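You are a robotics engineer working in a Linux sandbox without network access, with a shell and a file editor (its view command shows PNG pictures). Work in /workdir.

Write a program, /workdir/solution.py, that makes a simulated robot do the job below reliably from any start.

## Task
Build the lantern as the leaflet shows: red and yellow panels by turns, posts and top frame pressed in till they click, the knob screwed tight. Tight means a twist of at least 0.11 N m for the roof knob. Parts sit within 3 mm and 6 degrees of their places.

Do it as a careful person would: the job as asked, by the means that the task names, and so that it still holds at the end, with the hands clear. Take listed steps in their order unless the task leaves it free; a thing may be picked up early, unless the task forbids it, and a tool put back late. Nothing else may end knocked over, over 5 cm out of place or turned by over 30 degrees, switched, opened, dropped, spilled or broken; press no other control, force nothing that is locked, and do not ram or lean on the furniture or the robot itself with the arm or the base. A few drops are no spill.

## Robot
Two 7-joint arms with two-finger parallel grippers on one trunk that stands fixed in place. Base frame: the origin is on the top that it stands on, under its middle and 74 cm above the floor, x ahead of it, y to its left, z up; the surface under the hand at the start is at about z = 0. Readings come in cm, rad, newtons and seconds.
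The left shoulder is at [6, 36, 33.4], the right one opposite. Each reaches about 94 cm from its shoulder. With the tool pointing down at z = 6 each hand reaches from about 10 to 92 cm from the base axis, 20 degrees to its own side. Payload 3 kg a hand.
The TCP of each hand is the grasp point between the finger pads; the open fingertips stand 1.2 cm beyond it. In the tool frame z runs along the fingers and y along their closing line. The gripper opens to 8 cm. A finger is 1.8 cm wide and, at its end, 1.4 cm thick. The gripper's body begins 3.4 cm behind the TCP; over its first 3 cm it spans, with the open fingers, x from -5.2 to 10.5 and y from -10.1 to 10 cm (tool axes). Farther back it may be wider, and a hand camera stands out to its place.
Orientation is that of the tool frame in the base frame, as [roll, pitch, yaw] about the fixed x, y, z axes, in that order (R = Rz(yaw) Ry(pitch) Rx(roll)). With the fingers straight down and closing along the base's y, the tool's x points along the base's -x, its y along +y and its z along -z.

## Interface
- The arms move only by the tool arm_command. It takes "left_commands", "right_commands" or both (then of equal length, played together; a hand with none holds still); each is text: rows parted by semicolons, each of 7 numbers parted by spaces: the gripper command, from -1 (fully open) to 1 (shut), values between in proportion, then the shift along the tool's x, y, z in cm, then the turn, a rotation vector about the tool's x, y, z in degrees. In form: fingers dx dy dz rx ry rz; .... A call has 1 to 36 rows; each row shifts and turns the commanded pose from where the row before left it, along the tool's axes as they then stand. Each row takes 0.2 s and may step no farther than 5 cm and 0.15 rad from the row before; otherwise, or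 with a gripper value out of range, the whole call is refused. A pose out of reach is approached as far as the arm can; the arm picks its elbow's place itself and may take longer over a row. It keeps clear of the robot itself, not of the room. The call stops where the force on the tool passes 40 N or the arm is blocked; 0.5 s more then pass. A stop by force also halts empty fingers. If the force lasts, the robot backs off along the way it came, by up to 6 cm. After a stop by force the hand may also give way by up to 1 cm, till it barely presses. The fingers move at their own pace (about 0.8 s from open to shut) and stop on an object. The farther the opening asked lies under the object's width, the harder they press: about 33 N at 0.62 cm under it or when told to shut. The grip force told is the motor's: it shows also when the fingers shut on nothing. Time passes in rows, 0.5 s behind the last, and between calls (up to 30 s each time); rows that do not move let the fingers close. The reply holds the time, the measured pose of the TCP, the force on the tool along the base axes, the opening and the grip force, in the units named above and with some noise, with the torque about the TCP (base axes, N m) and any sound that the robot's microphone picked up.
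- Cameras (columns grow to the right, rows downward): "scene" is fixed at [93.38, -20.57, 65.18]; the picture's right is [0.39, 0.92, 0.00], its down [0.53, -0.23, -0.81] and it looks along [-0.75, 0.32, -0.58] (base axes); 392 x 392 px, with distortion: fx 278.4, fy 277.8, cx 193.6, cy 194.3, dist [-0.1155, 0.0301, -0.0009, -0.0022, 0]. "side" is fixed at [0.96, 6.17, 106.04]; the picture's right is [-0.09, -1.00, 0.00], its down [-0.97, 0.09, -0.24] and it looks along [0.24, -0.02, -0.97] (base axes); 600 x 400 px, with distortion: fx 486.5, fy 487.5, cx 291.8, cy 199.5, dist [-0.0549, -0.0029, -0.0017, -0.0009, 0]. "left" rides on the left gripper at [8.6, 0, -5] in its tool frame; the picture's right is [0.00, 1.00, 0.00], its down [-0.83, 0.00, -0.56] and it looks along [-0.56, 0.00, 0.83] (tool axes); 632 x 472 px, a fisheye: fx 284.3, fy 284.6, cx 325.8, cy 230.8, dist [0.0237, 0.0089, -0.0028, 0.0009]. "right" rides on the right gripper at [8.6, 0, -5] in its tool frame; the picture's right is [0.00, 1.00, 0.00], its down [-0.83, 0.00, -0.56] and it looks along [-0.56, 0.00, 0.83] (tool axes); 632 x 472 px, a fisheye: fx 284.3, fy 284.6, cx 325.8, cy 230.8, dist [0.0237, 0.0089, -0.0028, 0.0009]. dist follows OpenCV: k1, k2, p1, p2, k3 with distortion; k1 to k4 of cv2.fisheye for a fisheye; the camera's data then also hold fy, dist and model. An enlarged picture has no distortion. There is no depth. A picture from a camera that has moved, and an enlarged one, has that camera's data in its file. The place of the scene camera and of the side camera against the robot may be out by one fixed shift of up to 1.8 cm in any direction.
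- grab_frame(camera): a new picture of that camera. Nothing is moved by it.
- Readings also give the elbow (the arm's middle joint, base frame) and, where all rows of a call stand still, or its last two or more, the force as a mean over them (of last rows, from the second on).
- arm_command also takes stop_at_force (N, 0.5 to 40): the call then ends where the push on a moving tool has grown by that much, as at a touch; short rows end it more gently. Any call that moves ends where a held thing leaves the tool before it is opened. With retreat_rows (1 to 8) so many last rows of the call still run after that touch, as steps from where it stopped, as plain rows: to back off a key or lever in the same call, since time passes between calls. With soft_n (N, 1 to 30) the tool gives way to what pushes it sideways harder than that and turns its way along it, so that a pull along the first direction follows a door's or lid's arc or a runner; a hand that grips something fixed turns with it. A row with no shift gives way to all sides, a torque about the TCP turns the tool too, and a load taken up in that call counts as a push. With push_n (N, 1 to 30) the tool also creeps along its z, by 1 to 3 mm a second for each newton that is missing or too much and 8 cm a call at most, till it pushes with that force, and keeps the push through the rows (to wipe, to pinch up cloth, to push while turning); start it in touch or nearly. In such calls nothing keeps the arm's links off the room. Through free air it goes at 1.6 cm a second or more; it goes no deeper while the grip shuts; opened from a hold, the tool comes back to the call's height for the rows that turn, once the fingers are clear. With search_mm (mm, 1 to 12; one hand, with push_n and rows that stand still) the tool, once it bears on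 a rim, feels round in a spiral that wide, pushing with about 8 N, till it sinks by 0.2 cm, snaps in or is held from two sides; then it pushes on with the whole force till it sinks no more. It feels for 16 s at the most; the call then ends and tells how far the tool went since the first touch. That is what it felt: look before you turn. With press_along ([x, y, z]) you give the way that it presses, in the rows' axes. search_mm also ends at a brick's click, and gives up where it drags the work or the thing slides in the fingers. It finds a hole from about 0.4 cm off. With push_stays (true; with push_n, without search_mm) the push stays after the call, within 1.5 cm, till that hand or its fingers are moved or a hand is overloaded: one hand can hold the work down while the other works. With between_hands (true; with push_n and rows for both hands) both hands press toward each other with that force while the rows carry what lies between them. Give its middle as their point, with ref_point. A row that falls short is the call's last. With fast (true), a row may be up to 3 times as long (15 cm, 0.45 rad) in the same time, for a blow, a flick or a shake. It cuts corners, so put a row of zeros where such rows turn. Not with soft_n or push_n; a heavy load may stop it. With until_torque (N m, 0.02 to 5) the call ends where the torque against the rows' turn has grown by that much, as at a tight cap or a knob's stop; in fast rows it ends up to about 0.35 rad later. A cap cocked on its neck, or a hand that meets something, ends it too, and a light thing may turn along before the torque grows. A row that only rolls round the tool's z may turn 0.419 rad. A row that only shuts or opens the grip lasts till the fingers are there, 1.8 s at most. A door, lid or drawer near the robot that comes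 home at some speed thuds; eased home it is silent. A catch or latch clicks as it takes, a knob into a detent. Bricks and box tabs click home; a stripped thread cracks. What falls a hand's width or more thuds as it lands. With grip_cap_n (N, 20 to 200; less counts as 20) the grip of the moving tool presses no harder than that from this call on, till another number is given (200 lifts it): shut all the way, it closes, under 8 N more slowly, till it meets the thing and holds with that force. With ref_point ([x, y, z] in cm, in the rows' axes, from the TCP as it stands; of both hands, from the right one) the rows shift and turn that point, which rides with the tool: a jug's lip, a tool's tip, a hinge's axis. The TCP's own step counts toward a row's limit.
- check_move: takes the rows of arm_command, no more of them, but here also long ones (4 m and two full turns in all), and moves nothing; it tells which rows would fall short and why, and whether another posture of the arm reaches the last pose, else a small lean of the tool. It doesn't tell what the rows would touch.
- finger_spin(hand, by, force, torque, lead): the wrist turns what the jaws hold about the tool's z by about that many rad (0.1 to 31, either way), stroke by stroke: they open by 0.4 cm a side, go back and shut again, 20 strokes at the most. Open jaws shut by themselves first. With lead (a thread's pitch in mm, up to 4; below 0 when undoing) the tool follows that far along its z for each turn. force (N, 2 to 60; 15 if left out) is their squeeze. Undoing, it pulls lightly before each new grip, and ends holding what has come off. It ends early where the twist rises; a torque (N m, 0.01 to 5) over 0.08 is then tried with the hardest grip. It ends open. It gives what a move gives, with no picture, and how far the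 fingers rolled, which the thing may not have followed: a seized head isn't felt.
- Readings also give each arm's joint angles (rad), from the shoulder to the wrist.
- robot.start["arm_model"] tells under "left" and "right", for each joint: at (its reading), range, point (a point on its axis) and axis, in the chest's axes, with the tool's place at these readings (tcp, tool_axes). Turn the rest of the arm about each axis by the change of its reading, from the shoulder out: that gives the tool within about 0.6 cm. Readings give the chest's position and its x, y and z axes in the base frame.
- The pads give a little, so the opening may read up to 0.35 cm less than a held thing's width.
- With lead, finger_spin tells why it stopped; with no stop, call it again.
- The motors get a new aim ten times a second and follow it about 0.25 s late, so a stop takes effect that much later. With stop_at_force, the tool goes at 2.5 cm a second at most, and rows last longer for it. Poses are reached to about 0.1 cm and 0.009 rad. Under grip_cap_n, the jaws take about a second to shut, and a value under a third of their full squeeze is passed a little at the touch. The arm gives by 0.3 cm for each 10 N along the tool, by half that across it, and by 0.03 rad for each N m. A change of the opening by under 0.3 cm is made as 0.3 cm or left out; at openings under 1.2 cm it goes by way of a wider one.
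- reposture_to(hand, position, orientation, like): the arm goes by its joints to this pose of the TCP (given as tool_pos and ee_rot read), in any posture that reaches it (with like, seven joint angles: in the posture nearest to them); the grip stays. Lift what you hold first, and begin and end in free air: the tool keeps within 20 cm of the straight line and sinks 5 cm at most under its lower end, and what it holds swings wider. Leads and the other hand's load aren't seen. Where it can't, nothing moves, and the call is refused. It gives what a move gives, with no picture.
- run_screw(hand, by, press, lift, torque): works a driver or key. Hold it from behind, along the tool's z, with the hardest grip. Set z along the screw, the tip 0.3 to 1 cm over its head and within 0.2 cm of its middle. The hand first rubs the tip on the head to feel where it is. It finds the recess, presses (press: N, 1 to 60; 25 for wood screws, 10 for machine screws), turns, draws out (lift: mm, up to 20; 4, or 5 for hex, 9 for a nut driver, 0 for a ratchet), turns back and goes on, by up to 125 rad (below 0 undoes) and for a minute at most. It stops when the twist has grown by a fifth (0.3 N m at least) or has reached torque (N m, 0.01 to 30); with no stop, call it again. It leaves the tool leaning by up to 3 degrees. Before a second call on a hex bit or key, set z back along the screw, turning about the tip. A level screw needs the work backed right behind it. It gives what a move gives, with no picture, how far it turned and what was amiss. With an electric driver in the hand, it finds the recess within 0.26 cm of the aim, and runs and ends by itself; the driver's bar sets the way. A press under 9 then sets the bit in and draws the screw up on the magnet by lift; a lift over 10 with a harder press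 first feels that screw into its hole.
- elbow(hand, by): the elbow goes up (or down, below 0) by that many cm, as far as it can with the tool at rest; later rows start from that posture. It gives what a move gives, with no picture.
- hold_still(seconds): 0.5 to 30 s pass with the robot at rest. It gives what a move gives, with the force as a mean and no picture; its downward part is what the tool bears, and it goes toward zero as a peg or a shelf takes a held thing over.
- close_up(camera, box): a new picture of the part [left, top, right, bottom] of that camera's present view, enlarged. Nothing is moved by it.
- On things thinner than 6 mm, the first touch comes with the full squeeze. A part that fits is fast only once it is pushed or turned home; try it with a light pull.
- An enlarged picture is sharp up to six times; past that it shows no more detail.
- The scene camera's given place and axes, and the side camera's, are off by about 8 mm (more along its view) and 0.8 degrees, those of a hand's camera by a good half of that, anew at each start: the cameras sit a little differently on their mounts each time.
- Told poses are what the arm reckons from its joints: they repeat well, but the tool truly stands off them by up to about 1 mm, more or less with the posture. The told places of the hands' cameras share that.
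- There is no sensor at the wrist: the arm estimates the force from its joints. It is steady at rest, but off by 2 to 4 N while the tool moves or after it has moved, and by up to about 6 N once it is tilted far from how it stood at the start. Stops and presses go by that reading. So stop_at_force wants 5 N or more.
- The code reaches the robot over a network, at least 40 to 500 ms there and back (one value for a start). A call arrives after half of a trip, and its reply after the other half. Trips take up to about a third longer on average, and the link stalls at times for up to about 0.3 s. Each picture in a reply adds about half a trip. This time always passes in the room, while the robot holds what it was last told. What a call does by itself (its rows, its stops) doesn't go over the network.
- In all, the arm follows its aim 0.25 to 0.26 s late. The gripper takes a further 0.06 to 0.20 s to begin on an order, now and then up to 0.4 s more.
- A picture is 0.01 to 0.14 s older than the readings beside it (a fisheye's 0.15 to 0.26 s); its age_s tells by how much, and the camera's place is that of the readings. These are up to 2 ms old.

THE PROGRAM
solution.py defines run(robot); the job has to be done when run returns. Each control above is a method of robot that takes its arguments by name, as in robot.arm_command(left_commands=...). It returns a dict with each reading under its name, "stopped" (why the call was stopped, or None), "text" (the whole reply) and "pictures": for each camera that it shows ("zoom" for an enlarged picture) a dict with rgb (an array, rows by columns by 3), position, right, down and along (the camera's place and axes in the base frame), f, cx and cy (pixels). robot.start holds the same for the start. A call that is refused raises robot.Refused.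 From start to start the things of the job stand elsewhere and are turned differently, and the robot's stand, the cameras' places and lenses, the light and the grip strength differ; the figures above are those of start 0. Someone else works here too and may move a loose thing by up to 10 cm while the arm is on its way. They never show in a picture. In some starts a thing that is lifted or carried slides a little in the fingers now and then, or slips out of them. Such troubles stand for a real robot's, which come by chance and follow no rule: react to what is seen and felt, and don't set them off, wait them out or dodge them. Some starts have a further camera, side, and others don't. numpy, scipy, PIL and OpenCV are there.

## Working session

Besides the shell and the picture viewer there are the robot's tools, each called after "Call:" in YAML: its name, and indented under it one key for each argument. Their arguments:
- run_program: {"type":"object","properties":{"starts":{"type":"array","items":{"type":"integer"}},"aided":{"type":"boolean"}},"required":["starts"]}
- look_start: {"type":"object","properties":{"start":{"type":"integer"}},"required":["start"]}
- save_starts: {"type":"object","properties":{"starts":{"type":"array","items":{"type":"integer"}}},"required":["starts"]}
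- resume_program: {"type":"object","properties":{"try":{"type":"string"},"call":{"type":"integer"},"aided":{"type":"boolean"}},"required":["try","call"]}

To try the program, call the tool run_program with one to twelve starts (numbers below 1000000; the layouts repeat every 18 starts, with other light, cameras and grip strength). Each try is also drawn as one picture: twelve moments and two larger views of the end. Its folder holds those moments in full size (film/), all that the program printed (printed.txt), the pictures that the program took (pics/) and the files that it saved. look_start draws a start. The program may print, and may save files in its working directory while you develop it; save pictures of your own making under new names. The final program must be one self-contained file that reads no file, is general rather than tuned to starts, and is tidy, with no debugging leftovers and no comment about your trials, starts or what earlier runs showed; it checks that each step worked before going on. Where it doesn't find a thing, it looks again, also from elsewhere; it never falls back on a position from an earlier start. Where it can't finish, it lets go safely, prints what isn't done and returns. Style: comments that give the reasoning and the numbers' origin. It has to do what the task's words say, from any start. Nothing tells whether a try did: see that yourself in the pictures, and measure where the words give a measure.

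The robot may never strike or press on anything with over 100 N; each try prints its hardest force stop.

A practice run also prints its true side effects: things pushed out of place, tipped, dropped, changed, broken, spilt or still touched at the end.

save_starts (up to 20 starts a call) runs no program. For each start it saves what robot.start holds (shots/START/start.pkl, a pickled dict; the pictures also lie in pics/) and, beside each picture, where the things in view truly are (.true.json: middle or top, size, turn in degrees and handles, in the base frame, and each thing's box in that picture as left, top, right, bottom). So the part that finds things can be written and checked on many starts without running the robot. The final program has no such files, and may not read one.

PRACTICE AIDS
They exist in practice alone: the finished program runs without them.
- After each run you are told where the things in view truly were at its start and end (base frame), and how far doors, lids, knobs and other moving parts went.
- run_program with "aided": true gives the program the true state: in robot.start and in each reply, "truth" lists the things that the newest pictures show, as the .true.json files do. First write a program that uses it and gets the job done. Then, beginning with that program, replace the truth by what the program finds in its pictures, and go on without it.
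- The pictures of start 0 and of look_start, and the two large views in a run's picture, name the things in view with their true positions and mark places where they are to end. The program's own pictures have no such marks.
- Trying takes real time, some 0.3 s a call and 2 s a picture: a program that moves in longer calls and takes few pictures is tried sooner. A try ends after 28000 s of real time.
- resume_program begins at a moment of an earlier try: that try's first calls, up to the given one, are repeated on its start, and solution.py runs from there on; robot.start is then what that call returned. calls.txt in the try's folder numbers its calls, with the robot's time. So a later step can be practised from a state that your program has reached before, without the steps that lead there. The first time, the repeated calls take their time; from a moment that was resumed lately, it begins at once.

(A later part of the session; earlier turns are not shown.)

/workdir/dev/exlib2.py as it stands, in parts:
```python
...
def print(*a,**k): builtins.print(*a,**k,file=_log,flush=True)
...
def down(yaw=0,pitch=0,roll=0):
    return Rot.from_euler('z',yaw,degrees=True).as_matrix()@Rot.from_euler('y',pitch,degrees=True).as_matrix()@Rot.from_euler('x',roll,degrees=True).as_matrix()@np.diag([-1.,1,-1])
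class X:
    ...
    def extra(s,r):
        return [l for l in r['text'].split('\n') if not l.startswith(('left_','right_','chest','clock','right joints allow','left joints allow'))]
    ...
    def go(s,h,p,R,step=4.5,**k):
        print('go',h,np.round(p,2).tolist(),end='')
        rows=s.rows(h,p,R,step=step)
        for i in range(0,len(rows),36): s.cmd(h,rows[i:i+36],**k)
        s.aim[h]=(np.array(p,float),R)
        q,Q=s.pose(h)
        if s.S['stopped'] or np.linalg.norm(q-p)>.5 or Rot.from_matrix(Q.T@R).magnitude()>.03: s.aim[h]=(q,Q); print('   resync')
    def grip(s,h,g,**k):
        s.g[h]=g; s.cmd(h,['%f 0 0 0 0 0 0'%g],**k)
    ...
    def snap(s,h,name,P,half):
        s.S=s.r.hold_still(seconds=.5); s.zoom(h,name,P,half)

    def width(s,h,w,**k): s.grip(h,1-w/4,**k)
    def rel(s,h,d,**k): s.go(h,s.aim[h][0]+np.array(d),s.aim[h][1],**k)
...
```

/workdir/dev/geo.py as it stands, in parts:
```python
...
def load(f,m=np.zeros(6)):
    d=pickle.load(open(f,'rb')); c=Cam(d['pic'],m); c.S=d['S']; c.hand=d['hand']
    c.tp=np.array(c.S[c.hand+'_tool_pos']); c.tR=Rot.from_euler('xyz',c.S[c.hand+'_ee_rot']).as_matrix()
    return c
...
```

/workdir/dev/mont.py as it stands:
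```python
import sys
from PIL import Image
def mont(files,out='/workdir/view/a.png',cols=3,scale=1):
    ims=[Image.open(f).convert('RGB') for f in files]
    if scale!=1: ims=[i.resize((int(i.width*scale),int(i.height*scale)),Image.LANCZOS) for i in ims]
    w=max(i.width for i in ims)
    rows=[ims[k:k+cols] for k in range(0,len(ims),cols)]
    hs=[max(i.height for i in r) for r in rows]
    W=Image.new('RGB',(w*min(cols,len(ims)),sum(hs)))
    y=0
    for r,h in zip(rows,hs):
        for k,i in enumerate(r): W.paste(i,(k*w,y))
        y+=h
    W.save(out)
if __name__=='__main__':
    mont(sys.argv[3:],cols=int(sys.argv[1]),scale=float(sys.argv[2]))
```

Call:
resume_program:
  try: "runs/014_start16"
  call: 241
  aided: true

```text
start 16: the program ran to its end; ended at 561 s after 37 calls; force stops 0; side effects: none; picture: runs/016_start16/film.png
truly, at the start (base frame, cm): lantern base middle [39.0, 0.0, 1.2], turned -90.0 degrees; candle holder middle [25.4, -2.7, 1.4], turned -48.0 degrees; battery candle middle [14.7, 24.1, 3.5], turned 100.0 degrees; fish panel middle [26.7, 35.2, 6.1], turned -88.0 degrees; blossom panel middle [35.3, 35.5, 6.1], turned -88.0 degrees; fish panel middle [30.9, 35.3, 6.1], turned -88.0 degrees; blossom panel middle [39.5, 35.6, 6.1], turned -88.0 degrees; fish panel middle [43.7, 35.7, 6.1], turned -88.0 degrees; blossom panel middle [47.7, 35.8, 6.1], turned -88.0 degrees; lantern roof middle [42.0, -21.1, 2.9], turned -91.0 degrees; lantern post middle [27.8, -35.2, 6.7], turned -91.0 degrees; lantern post middle [32.0, -35.2, 6.7], turned -91.0 degrees; lantern post middle [36.2, -35.3, 6.7], turned -91.0 degrees; lantern post middle [40.4, -35.4, 6.7], turned -91.0 degrees; lantern post middle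 [44.6, -35.5, 6.7], turned -91.0 degrees; lantern post middle [48.8, -35.5, 6.7], turned -91.0 degrees
truly, at the end (base frame, cm): lantern base middle [38.6, 0.0, 1.2], turned -90.0 degrees; candle holder middle [25.4, -2.7, 1.4], turned -48.0 degrees; battery candle middle [14.7, 24.1, 3.5], turned 100.0 degrees; fish panel middle [26.8, 35.2, 6.1], turned -88.0 degrees; blossom panel middle [35.8, -4.8, 6.7], turned -30.0 degrees; fish panel middle [31.2, 35.3, 6.1], turned -88.0 degrees; blossom panel middle [35.7, 4.8, 6.7], turned 30.0 degrees; fish panel middle [41.3, 4.5, 6.7], turned -30.0 degrees; lantern roof middle [38.7, 0.0, 15.9], turned -90.0 degrees; lantern post middle [43.9, -3.0, 7.3], turned -91.0 degrees; lantern post middle [33.4, 3.0, 7.3], turned -91.0 degrees; lantern post middle [43.8, 3.0, 7.3], turned -91.0 degrees; lantern post middle [38.6, 6.0, 7.3], turned -90.0 degrees; top frame middle [38.6, 0.0, 15.8], turned -89.0 degrees; roof knob middle [38.6, 0.0, 20.1], turned -79.0 degrees; lantern leaflet middle [64.6, -0.2, 13.3], turned -90.0 degrees
```

```bash
cd /workdir/runs/016_start16; grep -v resync log.txt | cut -c1-330 | head -22; ls
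```

```text
   [40.08, -24.04, 12.05] [-3.14, 0.0, -1.571] F [2.1, -0.1, -1.4] w 4.46 0.0 None 366.8 []
go right [39.57, -23.64, 5.0]   [39.55, -23.56, 5.05] [-3.14, -0.002, -1.572] F [1.1, 0.4, -0.6] w 4.46 0.0 None 367.9 []
go right [39.57, -23.64, 2.0]   [39.5, -23.6, 2.02] [-3.142, 0.0, -1.571] F [1.7, 0.7, 0.2] w 4.46 0.1 None 369.7 []
   [39.51, -23.61, 2.03] [-3.14, 0.0, -1.571] F [1.3, 0.7, 0.5] w 2.54 31.1 None 370.9 []
go right [39.57, -23.64, 3.0]   [39.52, -23.62, 2.95] [-3.142, 0.0, -1.572] F [1.1, 0.9, -1.1] w 2.54 31.4 None 372.4 []
go right [39.57, -23.64, 5.0]   [39.56, -23.59, 5.02] [-3.142, 0.0, -1.572] F [1.9, 1.3, -3.2] w 2.54 31.2 None 373.9 []
go right [39.57, -23.64, 8.0]   [39.52, -23.59, 8.02] [-3.14, 0.0, -1.572] F [1.5, 0.6, -2.7] w 2.54 30.8 None 375.6 []
go right [39.57, -23.64, 12.0]   [39.54, -23.64, 11.99] [-3.142, 0.0, -1.571] F [1.4, 1.1, -2.7] w 2.54 31.2 None 377.3 []
go right [39.57, -23.64, 24.0]   [39.54, -23.58, 24.04] [-3.142, 0.0, -1.571] F [1.6, 0.7, -2.4] w 2.54 31.1 None 380.1 []
go right [38.83, 0.02, 24.0]   [38.79, 0.01, 24.06] [-3.14, 0.0, -1.571] F [1.5, -0.3, -0.6] w 2.54 31.1 None 382.5 []
go right [38.83, 0.02, 21.2]   [38.74, 0.05, 21.23] [-3.14, 0.0, -1.572] F [0.2, -0.6, -1.4] w 2.54 31.2 None 383.3 []
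   rest [38.75, 0.04, 21.24] [0.2, -0.5, -1.6] [-0.01, -0.03, -0.07] 2.54 []
go left [38.83, 12.76, 26.34]   [38.74, 12.77, 26.29] [-3.141, 0.958, 1.567] F [-0.5, 1.6, -1.8] w 8.0 0.0 None 385.8 []
go right [38.83, 0.02, 19.0]   [38.86, 0.06, 20.26] [-3.14, 0.0, -1.571] F [0.9, 0.6, 0.0] w 2.54 31.5 stopped in row 1 (right hand): the force on the tool changed by as much as was asked; the commanded pose now lies on the row's line, as far along as the tool got 388.8 ["stopped in row 1 (right hand): the force on the tool chan
   rest [38.84, 0.04, 20.26] [3.9, 2.2, -1.5] [-0.15, 0.02, -0.01] 2.54 []
spin [38.81, -0.04, 20.09] [3.138, -0.007, 2.131] [1.0, 1.1, -1.8] [-0.22, 0.06, -0.16] 4.06 None 432.3 ['fingers rolled: 12.008', 'strokes: 5'] ['stopped', 'text', 'clock', 'chest position', 'chest axes', 'fingers rolled', 'strokes', 'truth', 'pictures']
spin [38.86, -0.04, 19.91] [3.127, 0.005, 2.691] [1.4, 1.5, -2.0] [-0.27, 0.12, -0.07] 4.06 None 482.5 ['fingers rolled: 12.008', 'strokes: 5'] ['stopped', 'text', 'clock', 'chest position', 'chest axes', 'fingers rolled', 'strokes', 'truth', 'pictures']
spin [38.63, -0.03, 19.86] [3.123, 0.007, -3.033] [1.7, 2.2, -2.1] [-0.22, 0.1, -0.05] 4.06 None 534.5 ['fingers rolled: 12.008', 'strokes: 5'] ['stopped', 'text', 'clock', 'chest position', 'chest axes', 'fingers rolled', 'strokes', 'truth', 'pictures']
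spin [38.64, 0.04, 19.79] [3.141, 0.021, -1.694] [1.8, 0.4, -1.0] [-0.07, 0.16, -0.08] 4.02 the twist at the wrist rose to the torque asked for 560.0 ['fingers rolled: 1.815', 'strokes: 4', 'stopped: the twist at the wrist rose to the torque asked for'] ['stopped', 'text', 'clock', 'chest position', 'chest axes', 'fingers rolled
calls.txt
film
film.png
g0.pkl
g0.png
g12.pkl
g12.png
g24.pkl
g24.png
g3.pkl
g3.png
g5.pkl
g5.png
g8.pkl
g8.png
log.txt
pics
printed.txt
s0.pkl
s0.png
s1.pkl
s1.png
solution.py
t0.pkl
t0.png
t1.pkl
t1.png
t2.pkl
t2.png
t3.pkl
t3.png
```

```bash
cd /workdir; tail -3 runs/016_start16/calls.txt; cat dev/exlib2.py > solution.py; cat >> solution.py <<'E'
def run(robot):
    x=X(robot)
    h='right'
    x.go(h,[38.6,0,19.8],down(90)); x.grip(h,1)
    def show(tag):
        S=robot.hold_still(seconds=.5) if 0 else x.S
        T={t['name']:t['yaw'] for t in S['truth']}
        print(tag,S[h+'_tool_pos'],round(np.degrees(S[h+'_ee_rot'][2]),1),S[h+'_contact_force'],S[h+'_wrist_torque'],S[h+'_gripper_width'],T.get('lantern base'),T.get('roof knob'),x.extra(S))
    for i in range(8):
        x.S=robot.arm_command(right_commands='1 0 0 0 0 0 1.5;1 0 0 0 0 0 0;1 0 0 0 0 0 0;1 0 0 0 0 0 0'); show('free')
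    x.S=robot.arm_command(right_commands=';'.join(['1 0 0 0 0 0 0']*10),push_n=20,push_stays=True); show('push')
    for i in range(14):
        x.S=robot.arm_command(right_commands='1 0 0 0 0 0 3;1 0 0 0 0 0 0;1 0 0 0 0 0 0;1 0 0 0 0 0 0',push_n=20); show('push')
    x.width(h,4); x.rel(h,[0,0,5]); x.snap('left','e',[38.6,0,19],50)
E
```

```text
276 560.0 s finger_spin
277 561.0 s hold_still
278 561.2 s close_up
```

Call:
resume_program:
  try: "runs/016_start16"
  call: 277
  aided: true

```text
start 16: the program ran to its end; ended at 602 s after 29 calls; force stops 0; side effects: none; picture: runs/017_start16/film.png
truly, at the start (base frame, cm): lantern base middle [39.0, 0.0, 1.2], turned -90.0 degrees; candle holder middle [25.4, -2.7, 1.4], turned -48.0 degrees; battery candle middle [14.7, 24.1, 3.5], turned 100.0 degrees; fish panel middle [26.7, 35.2, 6.1], turned -88.0 degrees; blossom panel middle [35.3, 35.5, 6.1], turned -88.0 degrees; fish panel middle [30.9, 35.3, 6.1], turned -88.0 degrees; blossom panel middle [39.5, 35.6, 6.1], turned -88.0 degrees; fish panel middle [43.7, 35.7, 6.1], turned -88.0 degrees; blossom panel middle [47.7, 35.8, 6.1], turned -88.0 degrees; lantern roof middle [42.0, -21.1, 2.9], turned -91.0 degrees; lantern post middle [27.8, -35.2, 6.7], turned -91.0 degrees; lantern post middle [32.0, -35.2, 6.7], turned -91.0 degrees; lantern post middle [36.2, -35.3, 6.7], turned -91.0 degrees; lantern post middle [40.4, -35.4, 6.7], turned -91.0 degrees; lantern post middle [44.6, -35.5, 6.7], turned -91.0 degrees; lantern post middle [48.8, -35.5, 6.7], turned -91.0 degrees
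truly, at the end (base frame, cm): lantern base middle [38.7, 0.0, 1.2], turned -90.0 degrees; candle holder middle [25.4, -2.7, 1.4], turned -48.0 degrees; battery candle middle [14.7, 24.1, 3.5], turned 100.0 degrees; fish panel middle [26.8, 35.2, 6.1], turned -88.0 degrees; blossom panel middle [35.8, -4.7, 6.7], turned -30.0 degrees; fish panel middle [31.2, 35.3, 6.1], turned -88.0 degrees; blossom panel middle [35.8, 4.9, 6.7], turned 30.0 degrees; fish panel middle [41.4, 4.5, 6.7], turned -30.0 degrees; lantern roof middle [38.7, 0.1, 15.9], turned -91.0 degrees; lantern post middle [43.8, -3.0, 7.3], turned -91.0 degrees; lantern post middle [33.5, 3.1, 7.3], turned -92.0 degrees; lantern post middle [43.9, 3.0, 7.3], turned -92.0 degrees; lantern post middle [38.7, 6.0, 7.3], turned -91.0 degrees; top frame middle [38.7, 0.0, 15.8], turned -90.0 degrees; roof knob middle [38.7, 0.0, 20.1], turned -125.0 degrees; panel tray middle [37.5, 25.8, 1.1], turned -88.0 degrees
```

```bash
cd /workdir/runs/017_start16; grep -v resync log.txt | cut -c1-200 | head -30
```

```text
go right [38.6, 0.0, 19.8]   [38.59, 0.02, 19.8] [3.138, 0.0, -1.569] F [1.9, 0.9, -0.3] w 8.0 0.0 None 562.4 []
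   [38.62, 0.02, 19.79] [3.136, 0.001, -1.569] F [4.2, 1.5, -0.4] w 2.5 30.9 None 563.8 []
free [38.62, 0.02, 19.79] -91.4 [1.7, 1.0, -0.7] [-0.25, -0.01, -0.15] 2.5 -90.0 None []
free [38.62, 0.04, 19.79] -92.8 [1.8, 2.3, -0.6] [-0.3, -0.01, -0.04] 2.48 -90.0 None []
free [38.62, 0.04, 19.79] -94.1 [1.6, 0.7, -0.2] [-0.32, -0.02, 0.06] 2.48 -90.0 None []
free [38.62, 0.04, 19.79] -95.7 [1.7, 0.7, 0.4] [-0.31, 0.02, 0.08] 2.48 -90.0 None []
free [38.63, 0.04, 19.79] -97.0 [2.3, 0.9, 0.0] [-0.22, 0.07, 0.09] 2.48 -90.0 None []
free [38.61, 0.03, 19.79] -98.6 [1.2, 1.1, 0.6] [-0.23, 0.11, 0.13] 2.48 -90.0 None []
free [38.61, 0.03, 19.79] -100.0 [1.7, 1.0, 0.6] [-0.19, 0.12, 0.2] 2.48 -90.0 None []
free [38.61, 0.03, 19.79] -101.5 [1.9, 1.2, 0.0] [-0.29, 0.08, 0.17] 2.48 -90.0 None []
push [38.66, 0.16, 19.56] -101.7 [-5.5, -2.6, 19.8] [-0.41, 0.11, 0.13] 2.48 -90.0 None []
push [38.68, 0.18, 19.46] -104.6 [-5.4, -4.7, 23.2] [-0.22, 0.11, 0.21] 2.48 -90.0 None []
push [38.69, 0.18, 19.46] -107.6 [-2.6, -3.4, 18.1] [-0.25, 0.16, 0.2] 2.48 -90.0 None []
push [38.71, 0.19, 19.46] -110.6 [-5.5, -2.7, 21.1] [-0.21, 0.17, 0.19] 2.48 -90.0 None []
push [38.71, 0.18, 19.46] -113.5 [-0.6, -1.0, 19.1] [-0.22, 0.19, 0.15] 2.48 -90.0 None []
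push [38.72, 0.18, 19.46] -116.5 [-0.4, -2.1, 19.8] [-0.3, 0.29, 0.06] 2.48 -90.0 None []
push [38.73, 0.18, 19.46] -119.6 [-1.8, -1.3, 22.1] [-0.31, 0.3, -0.01] 2.48 -90.0 None []
push [38.73, 0.18, 19.45] -122.5 [-1.2, 1.3, 17.7] [-0.31, 0.18, 0.09] 2.48 -90.0 None []
push [38.75, 0.17, 19.44] -125.7 [-2.7, -0.5, 21.4] [-0.3, 0.16, 0.1] 2.48 -90.0 None []
push [38.75, 0.17, 19.44] -128.5 [-1.7, -1.4, 21.5] [-0.31, 0.13, 0.19] 2.48 -90.0 None []
push [38.76, 0.17, 19.44] -131.5 [0.2, -4.0, 21.2] [-0.3, 0.04, 0.22] 2.48 -90.0 None []
push [38.76, 0.17, 19.44] -134.5 [0.9, -1.4, 18.1] [-0.32, 0.14, 0.28] 2.48 -90.0 None []
push [38.77, 0.17, 19.44] -137.6 [0.5, -2.1, 19.6] [-0.24, 0.19, 0.17] 2.48 -90.0 None []
push [38.78, 0.16, 19.44] -140.5 [0.3, -0.6, 19.0] [-0.42, 0.14, 0.26] 2.48 -90.0 None []
push [38.81, 0.16, 19.44] -143.4 [-0.8, -2.2, 21.9] [-0.46, 0.23, 0.24] 2.48 -90.0 None []
   [38.8, 0.15, 19.44] [3.142, 0.003, -2.503] F [1.0, 1.2, -1.2] w 3.98 0.1 None 599.1 []
go right [38.6, 0.0, 24.8]   [38.55, 0.04, 23.81] [3.14, 0.005, -2.511] F [1.6, 0.2, -1.3] w 3.98 0.0 None 600.2 []
```

```bash
cd /workdir; cat dev/exlib2.py > solution.py; cat >> solution.py <<'E'
def run(robot):
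    x=X(robot)
    h='right'
    x.go(h,[38.6,0,19.8],down(90)); x.go(h,[38.6,0,19.8],down(170)); x.width(h,4)
    def show(tag):
        S=x.S; ex=x.extra(S); t=[S[h+'_wrist_torque'][2]]
        for i in range(3):
            S=robot.hold_still(seconds=1); t.append(S[h+'_wrist_torque'][2]); ex+=x.extra(S)
        T={t['name']:t['yaw'] for t in S['truth']}
        print(tag,round(np.degrees(S[h+'_ee_rot'][2]),1),S[h+'_contact_force'],t,S[h+'_gripper_width'],T.get('lantern base'),T.get('roof knob'),ex)
    show('open')
    for a in (-3,-3,3,3,3):
        x.S=robot.arm_command(right_commands='0 0 0 0 0 0 %f'%a); show('open%+d'%a)
    x.grip(h,1); show('shut')
    for i in range(22):
        x.S=robot.arm_command(right_commands='1 0 0 0 0 0 10'); show('free')
    x.width(h,4); x.rel(h,[0,0,5]); x.snap('left','e',[38.6,0,19],50)
E
```

```text
(no output)
```

Call:
resume_program:
  try: "runs/016_start16"
  call: 277
  aided: true

```text
start 16: the program ran to its end; ended at 734 s after 122 calls; force stops 0; side effects: none; picture: runs/018_start16/film.png
truly, at the start (base frame, cm): lantern base middle [39.0, 0.0, 1.2], turned -90.0 degrees; candle holder middle [25.4, -2.7, 1.4], turned -48.0 degrees; battery candle middle [14.7, 24.1, 3.5], turned 100.0 degrees; fish panel middle [26.7, 35.2, 6.1], turned -88.0 degrees; blossom panel middle [35.3, 35.5, 6.1], turned -88.0 degrees; fish panel middle [30.9, 35.3, 6.1], turned -88.0 degrees; blossom panel middle [39.5, 35.6, 6.1], turned -88.0 degrees; fish panel middle [43.7, 35.7, 6.1], turned -88.0 degrees; blossom panel middle [47.7, 35.8, 6.1], turned -88.0 degrees; lantern roof middle [42.0, -21.1, 2.9], turned -91.0 degrees; lantern post middle [27.8, -35.2, 6.7], turned -91.0 degrees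; lantern post middle [32.0, -35.2, 6.7], turned -91.0 degrees; lantern post middle [36.2, -35.3, 6.7], turned -91.0 degrees; lantern post middle [40.4, -35.4, 6.7], turned -91.0 degrees; lantern post middle [44.6, -35.5, 6.7], turned -91.0 degrees; lantern post middle [48.8, -35.5, 6.7], turned -91.0 degrees
truly, at the end (base frame, cm): lantern base middle [38.6, 0.0, 1.2], turned 117.0 degrees; candle holder middle [25.4, -2.7, 1.4], turned -48.0 degrees; battery candle middle [14.7, 24.1, 3.5], turned 100.0 degrees; fish panel middle [26.8, 35.2, 6.1], turned -88.0 degrees; blossom panel middle [39.0, 5.6, 6.7], turned 177.0 degrees; fish panel middle [31.2, 35.3, 6.1], turned -88.0 degrees; blossom panel middle [43.4, -3.0, 6.7], turned -123.0 degrees; fish panel middle [38.3, -4.8, 6.7], turned 177.0 degrees; lantern roof middle [38.6, 0.0, 15.9], turned 116.0 degrees; lantern post middle [32.6, 0.3, 7.3], turned 116.0 degrees; lantern post middle [44.6, -0.3, 7.3], turned 116.0 degrees; lantern post middle [35.4, -5.0, 7.3], turned 116.0 degrees; lantern post middle [41.4, -5.3, 7.3], turned 116.0 degrees; top frame middle [38.6, 0.0, 15.8], turned 117.0 degrees; roof knob middle [38.6, 0.0, 20.1], turned 114.0 degrees; panel tray middle [37.5, 25.8, 1.1], turned -88.0 degrees
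```

```bash
cd /workdir/runs/018_start16; grep -v resync log.txt | cut -c1-200 | sed -n '4,36p'
```

```text
open -9.9 [1.9, 0.5, -2.3] [-0.07, -0.07, -0.08, -0.08] 4.0 -90.0 -79.0 []
open-3 -7.2 [1.9, 1.1, -2.0] [-0.09, -0.1, -0.1, -0.09] 4.0 -90.0 -79.0 []
open-3 -4.2 [1.8, 1.7, -1.6] [-0.09, -0.08, -0.08, -0.08] 4.0 -90.0 -79.0 []
open+3 -7.0 [1.4, 0.9, -1.3] [-0.16, -0.16, -0.17, -0.16] 4.0 -90.0 -79.0 []
open+3 -9.9 [0.9, 1.3, -1.7] [-0.09, -0.09, -0.08, -0.08] 4.0 -90.0 -79.0 []
open+3 -13.1 [0.8, 1.5, -1.5] [-0.12, -0.11, -0.11, -0.11] 4.0 -90.0 -79.0 []
   [38.63, 0.0, 19.79] [-3.14, 0.0, -0.229] F [0.5, 1.3, -1.3] w 2.53 31.0 None 600.4 []
shut -13.1 [1.0, 1.3, -1.6] [-0.11, -0.12, -0.13, -0.12] 2.53 -90.0 -79.0 []
free -23.0 [-0.4, 2.9, -1.5] [0.15, -0.04, -0.07, -0.05] 2.54 -90.0 -86.0 []
free -32.9 [0.7, 0.8, -1.7] [0.05, -0.01, -0.01, -0.03] 2.53 -90.0 -86.0 []
free -42.7 [1.6, 1.0, -1.9] [0.24, 0.12, 0.11, 0.09] 2.48 -90.0 -87.0 []
free -52.9 [1.7, 0.0, -2.4] [0.06, 0.04, 0.02, 0.02] 2.48 -94.0 -97.0 []
free -62.9 [0.7, 0.5, -1.6] [0.18, 0.01, 0.0, -0.02] 2.5 -102.0 -105.0 []
free -72.7 [1.4, 1.0, -0.9] [0.01, 0.01, -0.02, 0.0] 2.5 -111.0 -114.0 []
free -82.9 [2.0, 2.7, -1.1] [-0.05, -0.06, -0.07, -0.07] 2.51 -120.0 -123.0 []
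free -92.9 [-0.1, 1.3, -1.1] [0.07, 0.07, 0.06, 0.06] 2.51 -129.0 -132.0 []
free -102.9 [1.4, 1.0, -3.6] [0.04, 0.03, 0.05, 0.04] 2.51 -138.0 -141.0 []
free -112.9 [1.7, 0.9, -2.4] [-0.05, -0.05, -0.05, -0.05] 2.51 -148.0 -151.0 []
free -123.1 [0.9, 0.4, -0.8] [-0.25, -0.21, -0.2, -0.2] 2.53 -158.0 -161.0 []
free -133.1 [1.4, 1.9, -0.7] [0.06, 0.01, 0.0, 0.0] 2.53 -167.0 -170.0 []
free -142.7 [1.3, -0.9, -0.5] [-0.2, -0.16, -0.17, -0.18] 2.53 -175.0 -179.0 []
free -153.1 [2.6, 0.4, 0.1] [-0.08, -0.07, -0.06, -0.05] 2.53 175.0 172.0 []
free -162.8 [1.0, 1.6, -0.3] [-0.19, -0.21, -0.21, -0.2] 2.54 167.0 164.0 []
free -173.1 [2.5, 1.0, -1.4] [-0.09, -0.11, -0.1, -0.1] 2.54 158.0 155.0 []
free 177.2 [3.0, 3.3, -1.4] [-0.02, -0.02, -0.03, -0.03] 2.54 151.0 148.0 []
free 167.0 [2.3, 0.9, -1.0] [0.05, 0.0, -0.01, -0.02] 2.53 145.0 142.0 []
free 157.2 [1.9, 0.8, -1.6] [-0.02, -0.09, -0.08, -0.07] 2.48 145.0 142.0 []
free 147.0 [1.2, 2.0, 0.1] [-0.02, -0.05, -0.06, -0.05] 2.48 136.0 133.0 []
free 137.3 [1.1, 1.1, 0.1] [0.02, -0.03, -0.01, 0.0] 2.48 127.0 124.0 []
free 127.3 [1.2, 1.3, 0.3] [-0.07, -0.1, -0.07, -0.03] 2.48 117.0 114.0 []
   [38.67, 0.0, 19.77] [3.138, 0.0, 2.213] F [0.8, 1.4, 0.6] w 3.98 0.1 None 731.9 []
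go right [38.6, 0.0, 24.8]   [38.63, 0.03, 24.79] [3.138, 0.0, 2.213] F [1.8, 0.8, -1.6] w 3.98 0.0 None 732.9 []
```

```bash
cd /workdir; cat dev/exlib2.py > solution.py; cat >> solution.py <<'E'
def run(robot):
    x=X(robot)
    h='right'
    x.go(h,[38.6,0,19.8],down(90)); x.go(h,[38.6,0,19.8],down(175)); x.width(h,4)
    def show(tag):
        S=x.S; ex=x.extra(S)
        T={t['name']:t['yaw'] for t in S['truth']}
        print(tag,round(np.degrees(S[h+'_ee_rot'][2]),1),S[h+'_tool_pos'][2],S[h+'_contact_force'],S[h+'_wrist_torque'][2],S[h+'_gripper_width'],T.get('lantern base'),T.get('roof knob'),ex)
    x.grip(h,1); show('shut')
    x.S=robot.arm_command(right_commands=';'.join(['1 0 0 0 0 0 0']*10),push_n=20,push_stays=True); show('push')
    for i in range(26):
        x.S=robot.arm_command(right_commands=';'.join(['1 0 0 0 0 0 2.5']*4),push_n=20,push_stays=True); show('push')
    x.width(h,4); x.rel(h,[0,0,5]); x.snap('left','e',[38.6,0,19],50)
E
```

```text
(no output)
```

Call:
resume_program:
  try: "runs/016_start16"
  call: 277
  aided: true

```text
start 16: the program ran to its end; ended at 610 s after 35 calls; force stops 0; side effects: none; picture: runs/019_start16/film.png
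truly, at the start (base frame, cm): lantern base middle [39.0, 0.0, 1.2], turned -90.0 degrees; candle holder middle [25.4, -2.7, 1.4], turned -48.0 degrees; battery candle middle [14.7, 24.1, 3.5], turned 100.0 degrees; fish panel middle [26.7, 35.2, 6.1], turned -88.0 degrees; blossom panel middle [35.3, 35.5, 6.1], turned -88.0 degrees; fish panel middle [30.9, 35.3, 6.1], turned -88.0 degrees; blossom panel middle [39.5, 35.6, 6.1], turned -88.0 degrees; fish panel middle [43.7, 35.7, 6.1], turned -88.0 degrees; blossom panel middle [47.7, 35.8, 6.1], turned -88.0 degrees; lantern roof middle [42.0, -21.1, 2.9], turned -91.0 degrees; lantern post middle [27.8, -35.2, 6.7], turned -91.0 degrees; lantern post middle [32.0, -35.2, 6.7], turned -91.0 degrees; lantern post middle [36.2, -35.3, 6.7], turned -91.0 degrees; lantern post middle [40.4, -35.4, 6.7], turned -91.0 degrees; lantern post middle [44.6, -35.5, 6.7], turned -91.0 degrees; lantern post middle [48.8, -35.5, 6.7], turned -91.0 degrees
truly, at the end (base frame, cm): lantern base middle [38.8, 0.2, 1.2], turned -92.0 degrees; candle holder middle [25.4, -2.7, 1.4], turned -48.0 degrees; battery candle middle [14.7, 24.1, 3.5], turned 100.0 degrees; fish panel middle [26.8, 35.2, 6.1], turned -88.0 degrees; blossom panel middle [35.8, -4.5, 6.7], turned -32.0 degrees; fish panel middle [31.2, 35.3, 6.1], turned -88.0 degrees; blossom panel middle [36.0, 5.1, 6.7], turned 28.0 degrees; fish panel middle [41.5, 4.6, 6.7], turned -32.0 degrees; lantern roof middle [38.8, 0.2, 15.9], turned -92.0 degrees; lantern post middle [43.9, -2.9, 7.3], turned -93.0 degrees; lantern post middle [33.6, 3.3, 7.3], turned -93.0 degrees; lantern post middle [44.0, 3.1, 7.3], turned -93.0 degrees; lantern post middle [38.9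, 6.2, 7.3], turned -92.0 degrees; top frame middle [38.8, 0.2, 15.8], turned -91.0 degrees; roof knob middle [38.8, 0.2, 20.1], turned -164.0 degrees; panel tray middle [37.5, 25.8, 1.1], turned -88.0 degrees
```

```bash
cd /workdir/runs/019_start16; grep -v resync log.txt | cut -c1-200 | sed -n '5,36p'
```

```text
shut -4.8 19.82 [2.2, 1.8, -3.4] -0.06 2.48 -90.0 -79.0 []
push -4.7 19.64 [-5.5, -6.6, 19.9] 0.06 2.48 -89.0 -79.0 []
push -14.6 19.47 [-1.6, -1.8, 13.5] 0.19 2.51 -90.0 -84.0 []
push -24.3 19.47 [-3.5, -5.2, 18.8] 0.47 2.51 -90.0 -93.0 []
push -34.1 19.47 [-5.6, -6.4, 22.4] 0.4 2.53 -90.0 -101.0 []
push -44.0 19.47 [-2.5, -5.8, 17.4] 0.52 2.53 -90.0 -109.0 []
push -54.0 19.47 [-4.3, -6.5, 21.5] 0.45 2.54 -90.0 -115.0 []
push -64.3 19.47 [-4.2, -5.7, 20.4] 0.33 2.53 -90.0 -117.0 []
push -74.1 19.46 [-1.9, -4.5, 19.3] 0.33 2.5 -90.0 -119.0 []
push -83.8 19.46 [-2.7, -5.0, 22.9] 0.49 2.5 -90.0 -126.0 []
push -93.7 19.46 [-2.6, -0.3, 20.8] 0.39 2.5 -90.0 -134.0 []
push -104.2 19.46 [-5.4, -1.5, 21.5] 0.32 2.54 -91.0 -136.0 []
push -114.3 19.45 [0.6, 1.8, 17.3] 0.11 2.53 -91.0 -137.0 []
push -124.2 19.46 [-0.7, 0.4, 18.9] 0.39 2.48 -91.0 -138.0 []
push -133.6 19.46 [-3.0, 0.2, 20.2] 0.52 2.5 -91.0 -145.0 []
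push -144.1 19.46 [-3.2, -0.5, 20.2] 0.46 2.53 -91.0 -149.0 []
push -154.0 19.46 [-2.2, 0.3, 21.3] 0.22 2.54 -91.0 -150.0 []
push -164.5 19.47 [-1.2, 2.3, 20.2] 0.23 2.5 -91.0 -150.0 []
push -173.9 19.45 [-2.8, 0.8, 19.9] 0.28 2.53 -91.0 -152.0 []
push 175.9 19.45 [-6.8, 2.3, 20.8] 0.24 2.54 -91.0 -153.0 []
push 165.7 19.45 [-3.6, 3.4, 20.3] 0.05 2.51 -91.0 -154.0 []
push 156.3 19.45 [0.5, 2.5, 17.4] 0.41 2.5 -91.0 -155.0 []
push 146.1 19.47 [-4.0, 3.9, 20.0] 0.3 2.54 -91.0 -157.0 []
push 135.9 19.47 [0.8, 4.8, 19.2] 0.18 2.53 -91.0 -158.0 []
push 125.9 19.47 [1.4, 1.3, 18.6] 0.32 2.5 -91.0 -159.0 []
push 116.2 19.45 [0.4, 1.4, 20.2] 0.57 2.53 -91.0 -162.0 []
push 105.7 19.46 [0.6, -2.3, 22.1] 0.33 2.54 -91.0 -163.0 []
push 95.3 19.46 [-0.8, -5.9, 20.4] 0.23 2.51 -92.0 -164.0 []
   [38.6, 0.05, 18.64] [-3.142, 0.0, 1.664] F [2.1, 0.6, -1.4] w 4.0 0.0 None 608.0 []
go right [38.6, 0.0, 24.8]   [38.63, 0.01, 23.69] [3.14, -0.002, 1.662] F [2.2, 0.9, -2.3] w 4.0 0.0 None 609.0 []
```

```bash
cd /workdir
python3 dev/mont.py 6 .5 runs/008_start{18..26}/rs1.png runs/009_start{27..35}/rs1.png
```

```text
(no output)
```

View /workdir/view/a.png

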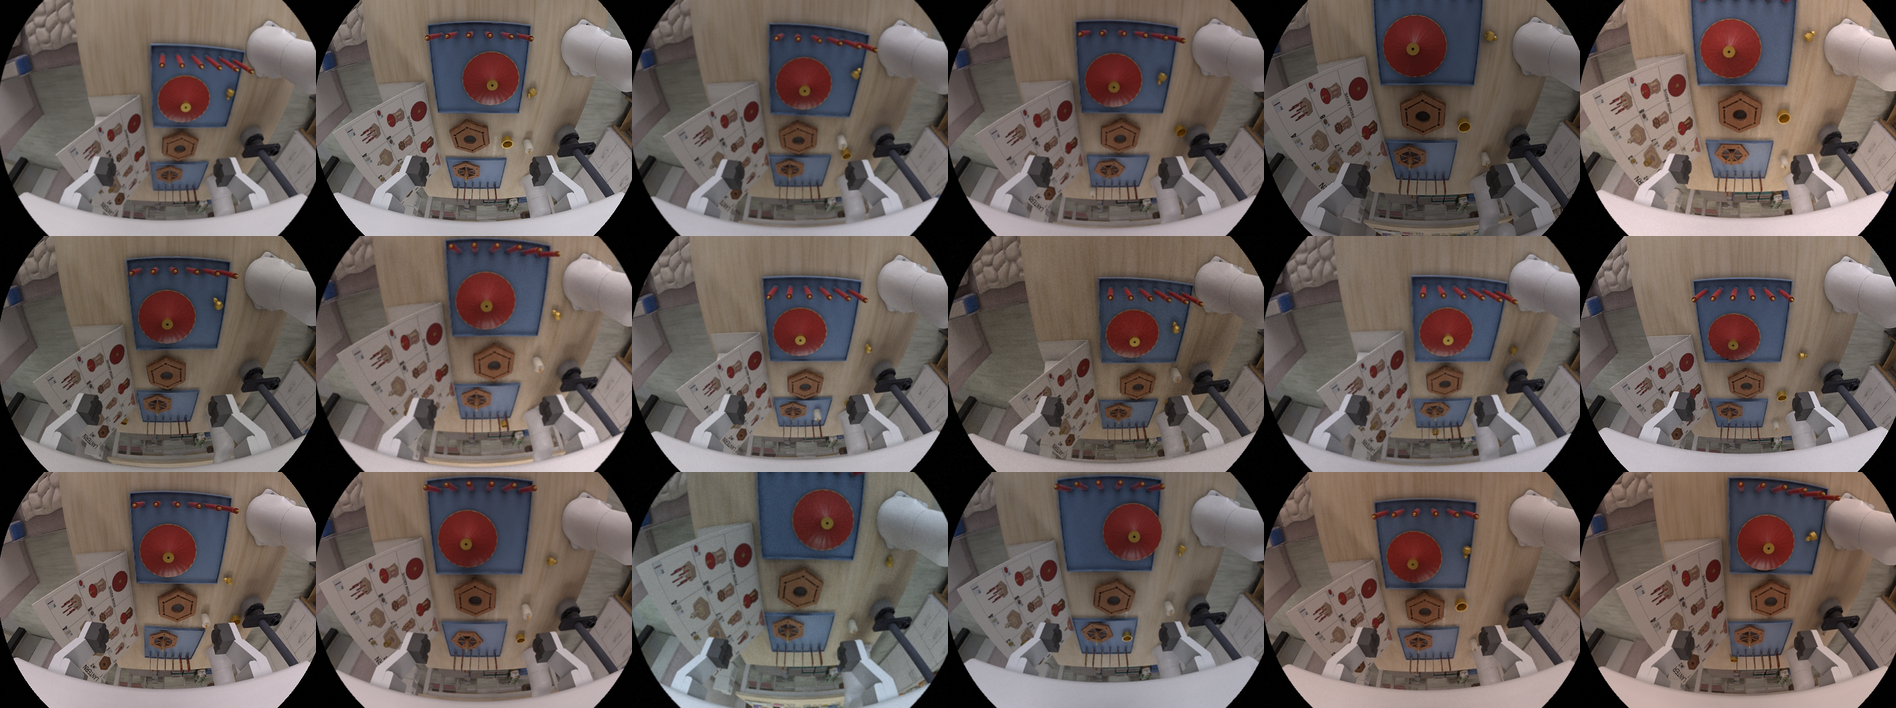

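```bash
cd /workdir; python3 - <<'E'
import glob,pickle,json
seen={}
for f in glob.glob('runs/*/*.pkl'):
    d=pickle.load(open(f,'rb'))
    for t in (d.get('truth') or [])+(d['S'].get('truth') or []):
        seen.setdefault(t['name'],{})[f.split('/')[1]]=t
for n,v in seen.items():
    if n.endswith(('panel','post','base','holder','candle','roof')): continue
    for r,t in list(v.items())[:5]: print(r,{k:t[k] for k in t if k!='box'})
d=pickle.load(open('runs/008_start18/rc0.pkl','rb')); print({k:v for k,v in d['pic'].items() if k!='rgb'}, d['S']['right_tool_pos'],d['S']['right_ee_rot'])
d=pickle.load(open('runs/008_start18/rs0.pkl','rb')); print({k:v for k,v in d['pic'].items() if k!='rgb'})
d=pickle.load(open('runs/004_start16/knob0.pkl','rb')); print({k:v for k,v in d['pic'].items() if k!='rgb'},d['S']['right_ee_rot'])
E
```

```text
009_start32 {'name': 'top frame', 'centre': [39.8, 11.1, 4.0], 'size': [15.2, 13.2, 6.8], 'yaw': -90.0, 'tilt': 0, 'foot_top_z': [0.6, 7.4]}
018_start16 {'name': 'top frame', 'centre': [38.6, 0.0, 15.8], 'size': [15.2, 13.2, 6.8], 'yaw': 117.0, 'tilt': 0, 'foot_top_z': [12.4, 19.2]}
019_start16 {'name': 'top frame', 'centre': [38.8, 0.2, 15.8], 'size': [15.2, 13.2, 6.8], 'yaw': -91.0, 'tilt': 0, 'foot_top_z': [12.4, 19.2]}
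018_start16 {'name': 'roof knob', 'centre': [38.6, 0.0, 20.1], 'size': [2.6, 2.6, 3.8], 'yaw': 114.0, 'tilt': 0, 'foot_top_z': [18.2, 22.0]}
019_start16 {'name': 'roof knob', 'centre': [38.8, 0.2, 20.1], 'size': [2.6, 2.6, 3.8], 'yaw': -164.0, 'tilt': 0, 'foot_top_z': [18.2, 22.0]}
018_start16 {'name': 'panel tray', 'centre': [37.5, 25.8, 1.1], 'size': [28.5, 28.0, 2.2], 'yaw': -88.0, 'tilt': 0, 'foot_top_z': [0.0, 2.2]}
019_start16 {'name': 'panel tray', 'centre': [37.5, 25.8, 1.1], 'size': [28.5, 28.0, 2.2], 'yaw': -88.0, 'tilt': 0, 'foot_top_z': [0.0, 2.2]}
{'position': array([37.96,  5.12, 25.17]), 'right': array([ 1.0e-04, -1.0e+00,  6.1e-03]), 'down': array([-0.8263,  0.0033,  0.5633]), 'along': array([-0.5633, -0.005 , -0.8263]), 'f': 704.2, 'cx': 323.5, 'cy': 596.4, 'age_s': 0.254} [29.24, 5.09, 19.98] [3.134, 0.002, 0.0]
{'position': array([ 29.67, -36.12,  41.19]), 'right': array([-0.2576,  0.9663, -0.003 ]), 'down': array([0.7982, 0.2146, 0.5629]), 'along': array([ 0.5445,  0.1426, -0.8265]), 'f': 284.3, 'cx': 325.8, 'cy': 230.8, 'fy': 284.6, 'dist': array([ 0.0237,  0.0089, -0.0028,  0.0009]), 'model': 'fisheye', 'age_s': 0.232}
{'position': array([ 29.49, -25.59,  19.16]), 'right': array([-0.9842, -0.177 ,  0.0024]), 'down': array([-0.1447,  0.812 ,  0.5654]), 'along': array([-0.102 ,  0.5561, -0.8248]), 'f': 1066.0, 'cx': -25.2, 'cy': 898.5, 'age_s': 0.195} [3.14, 0.004, -1.395]
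```

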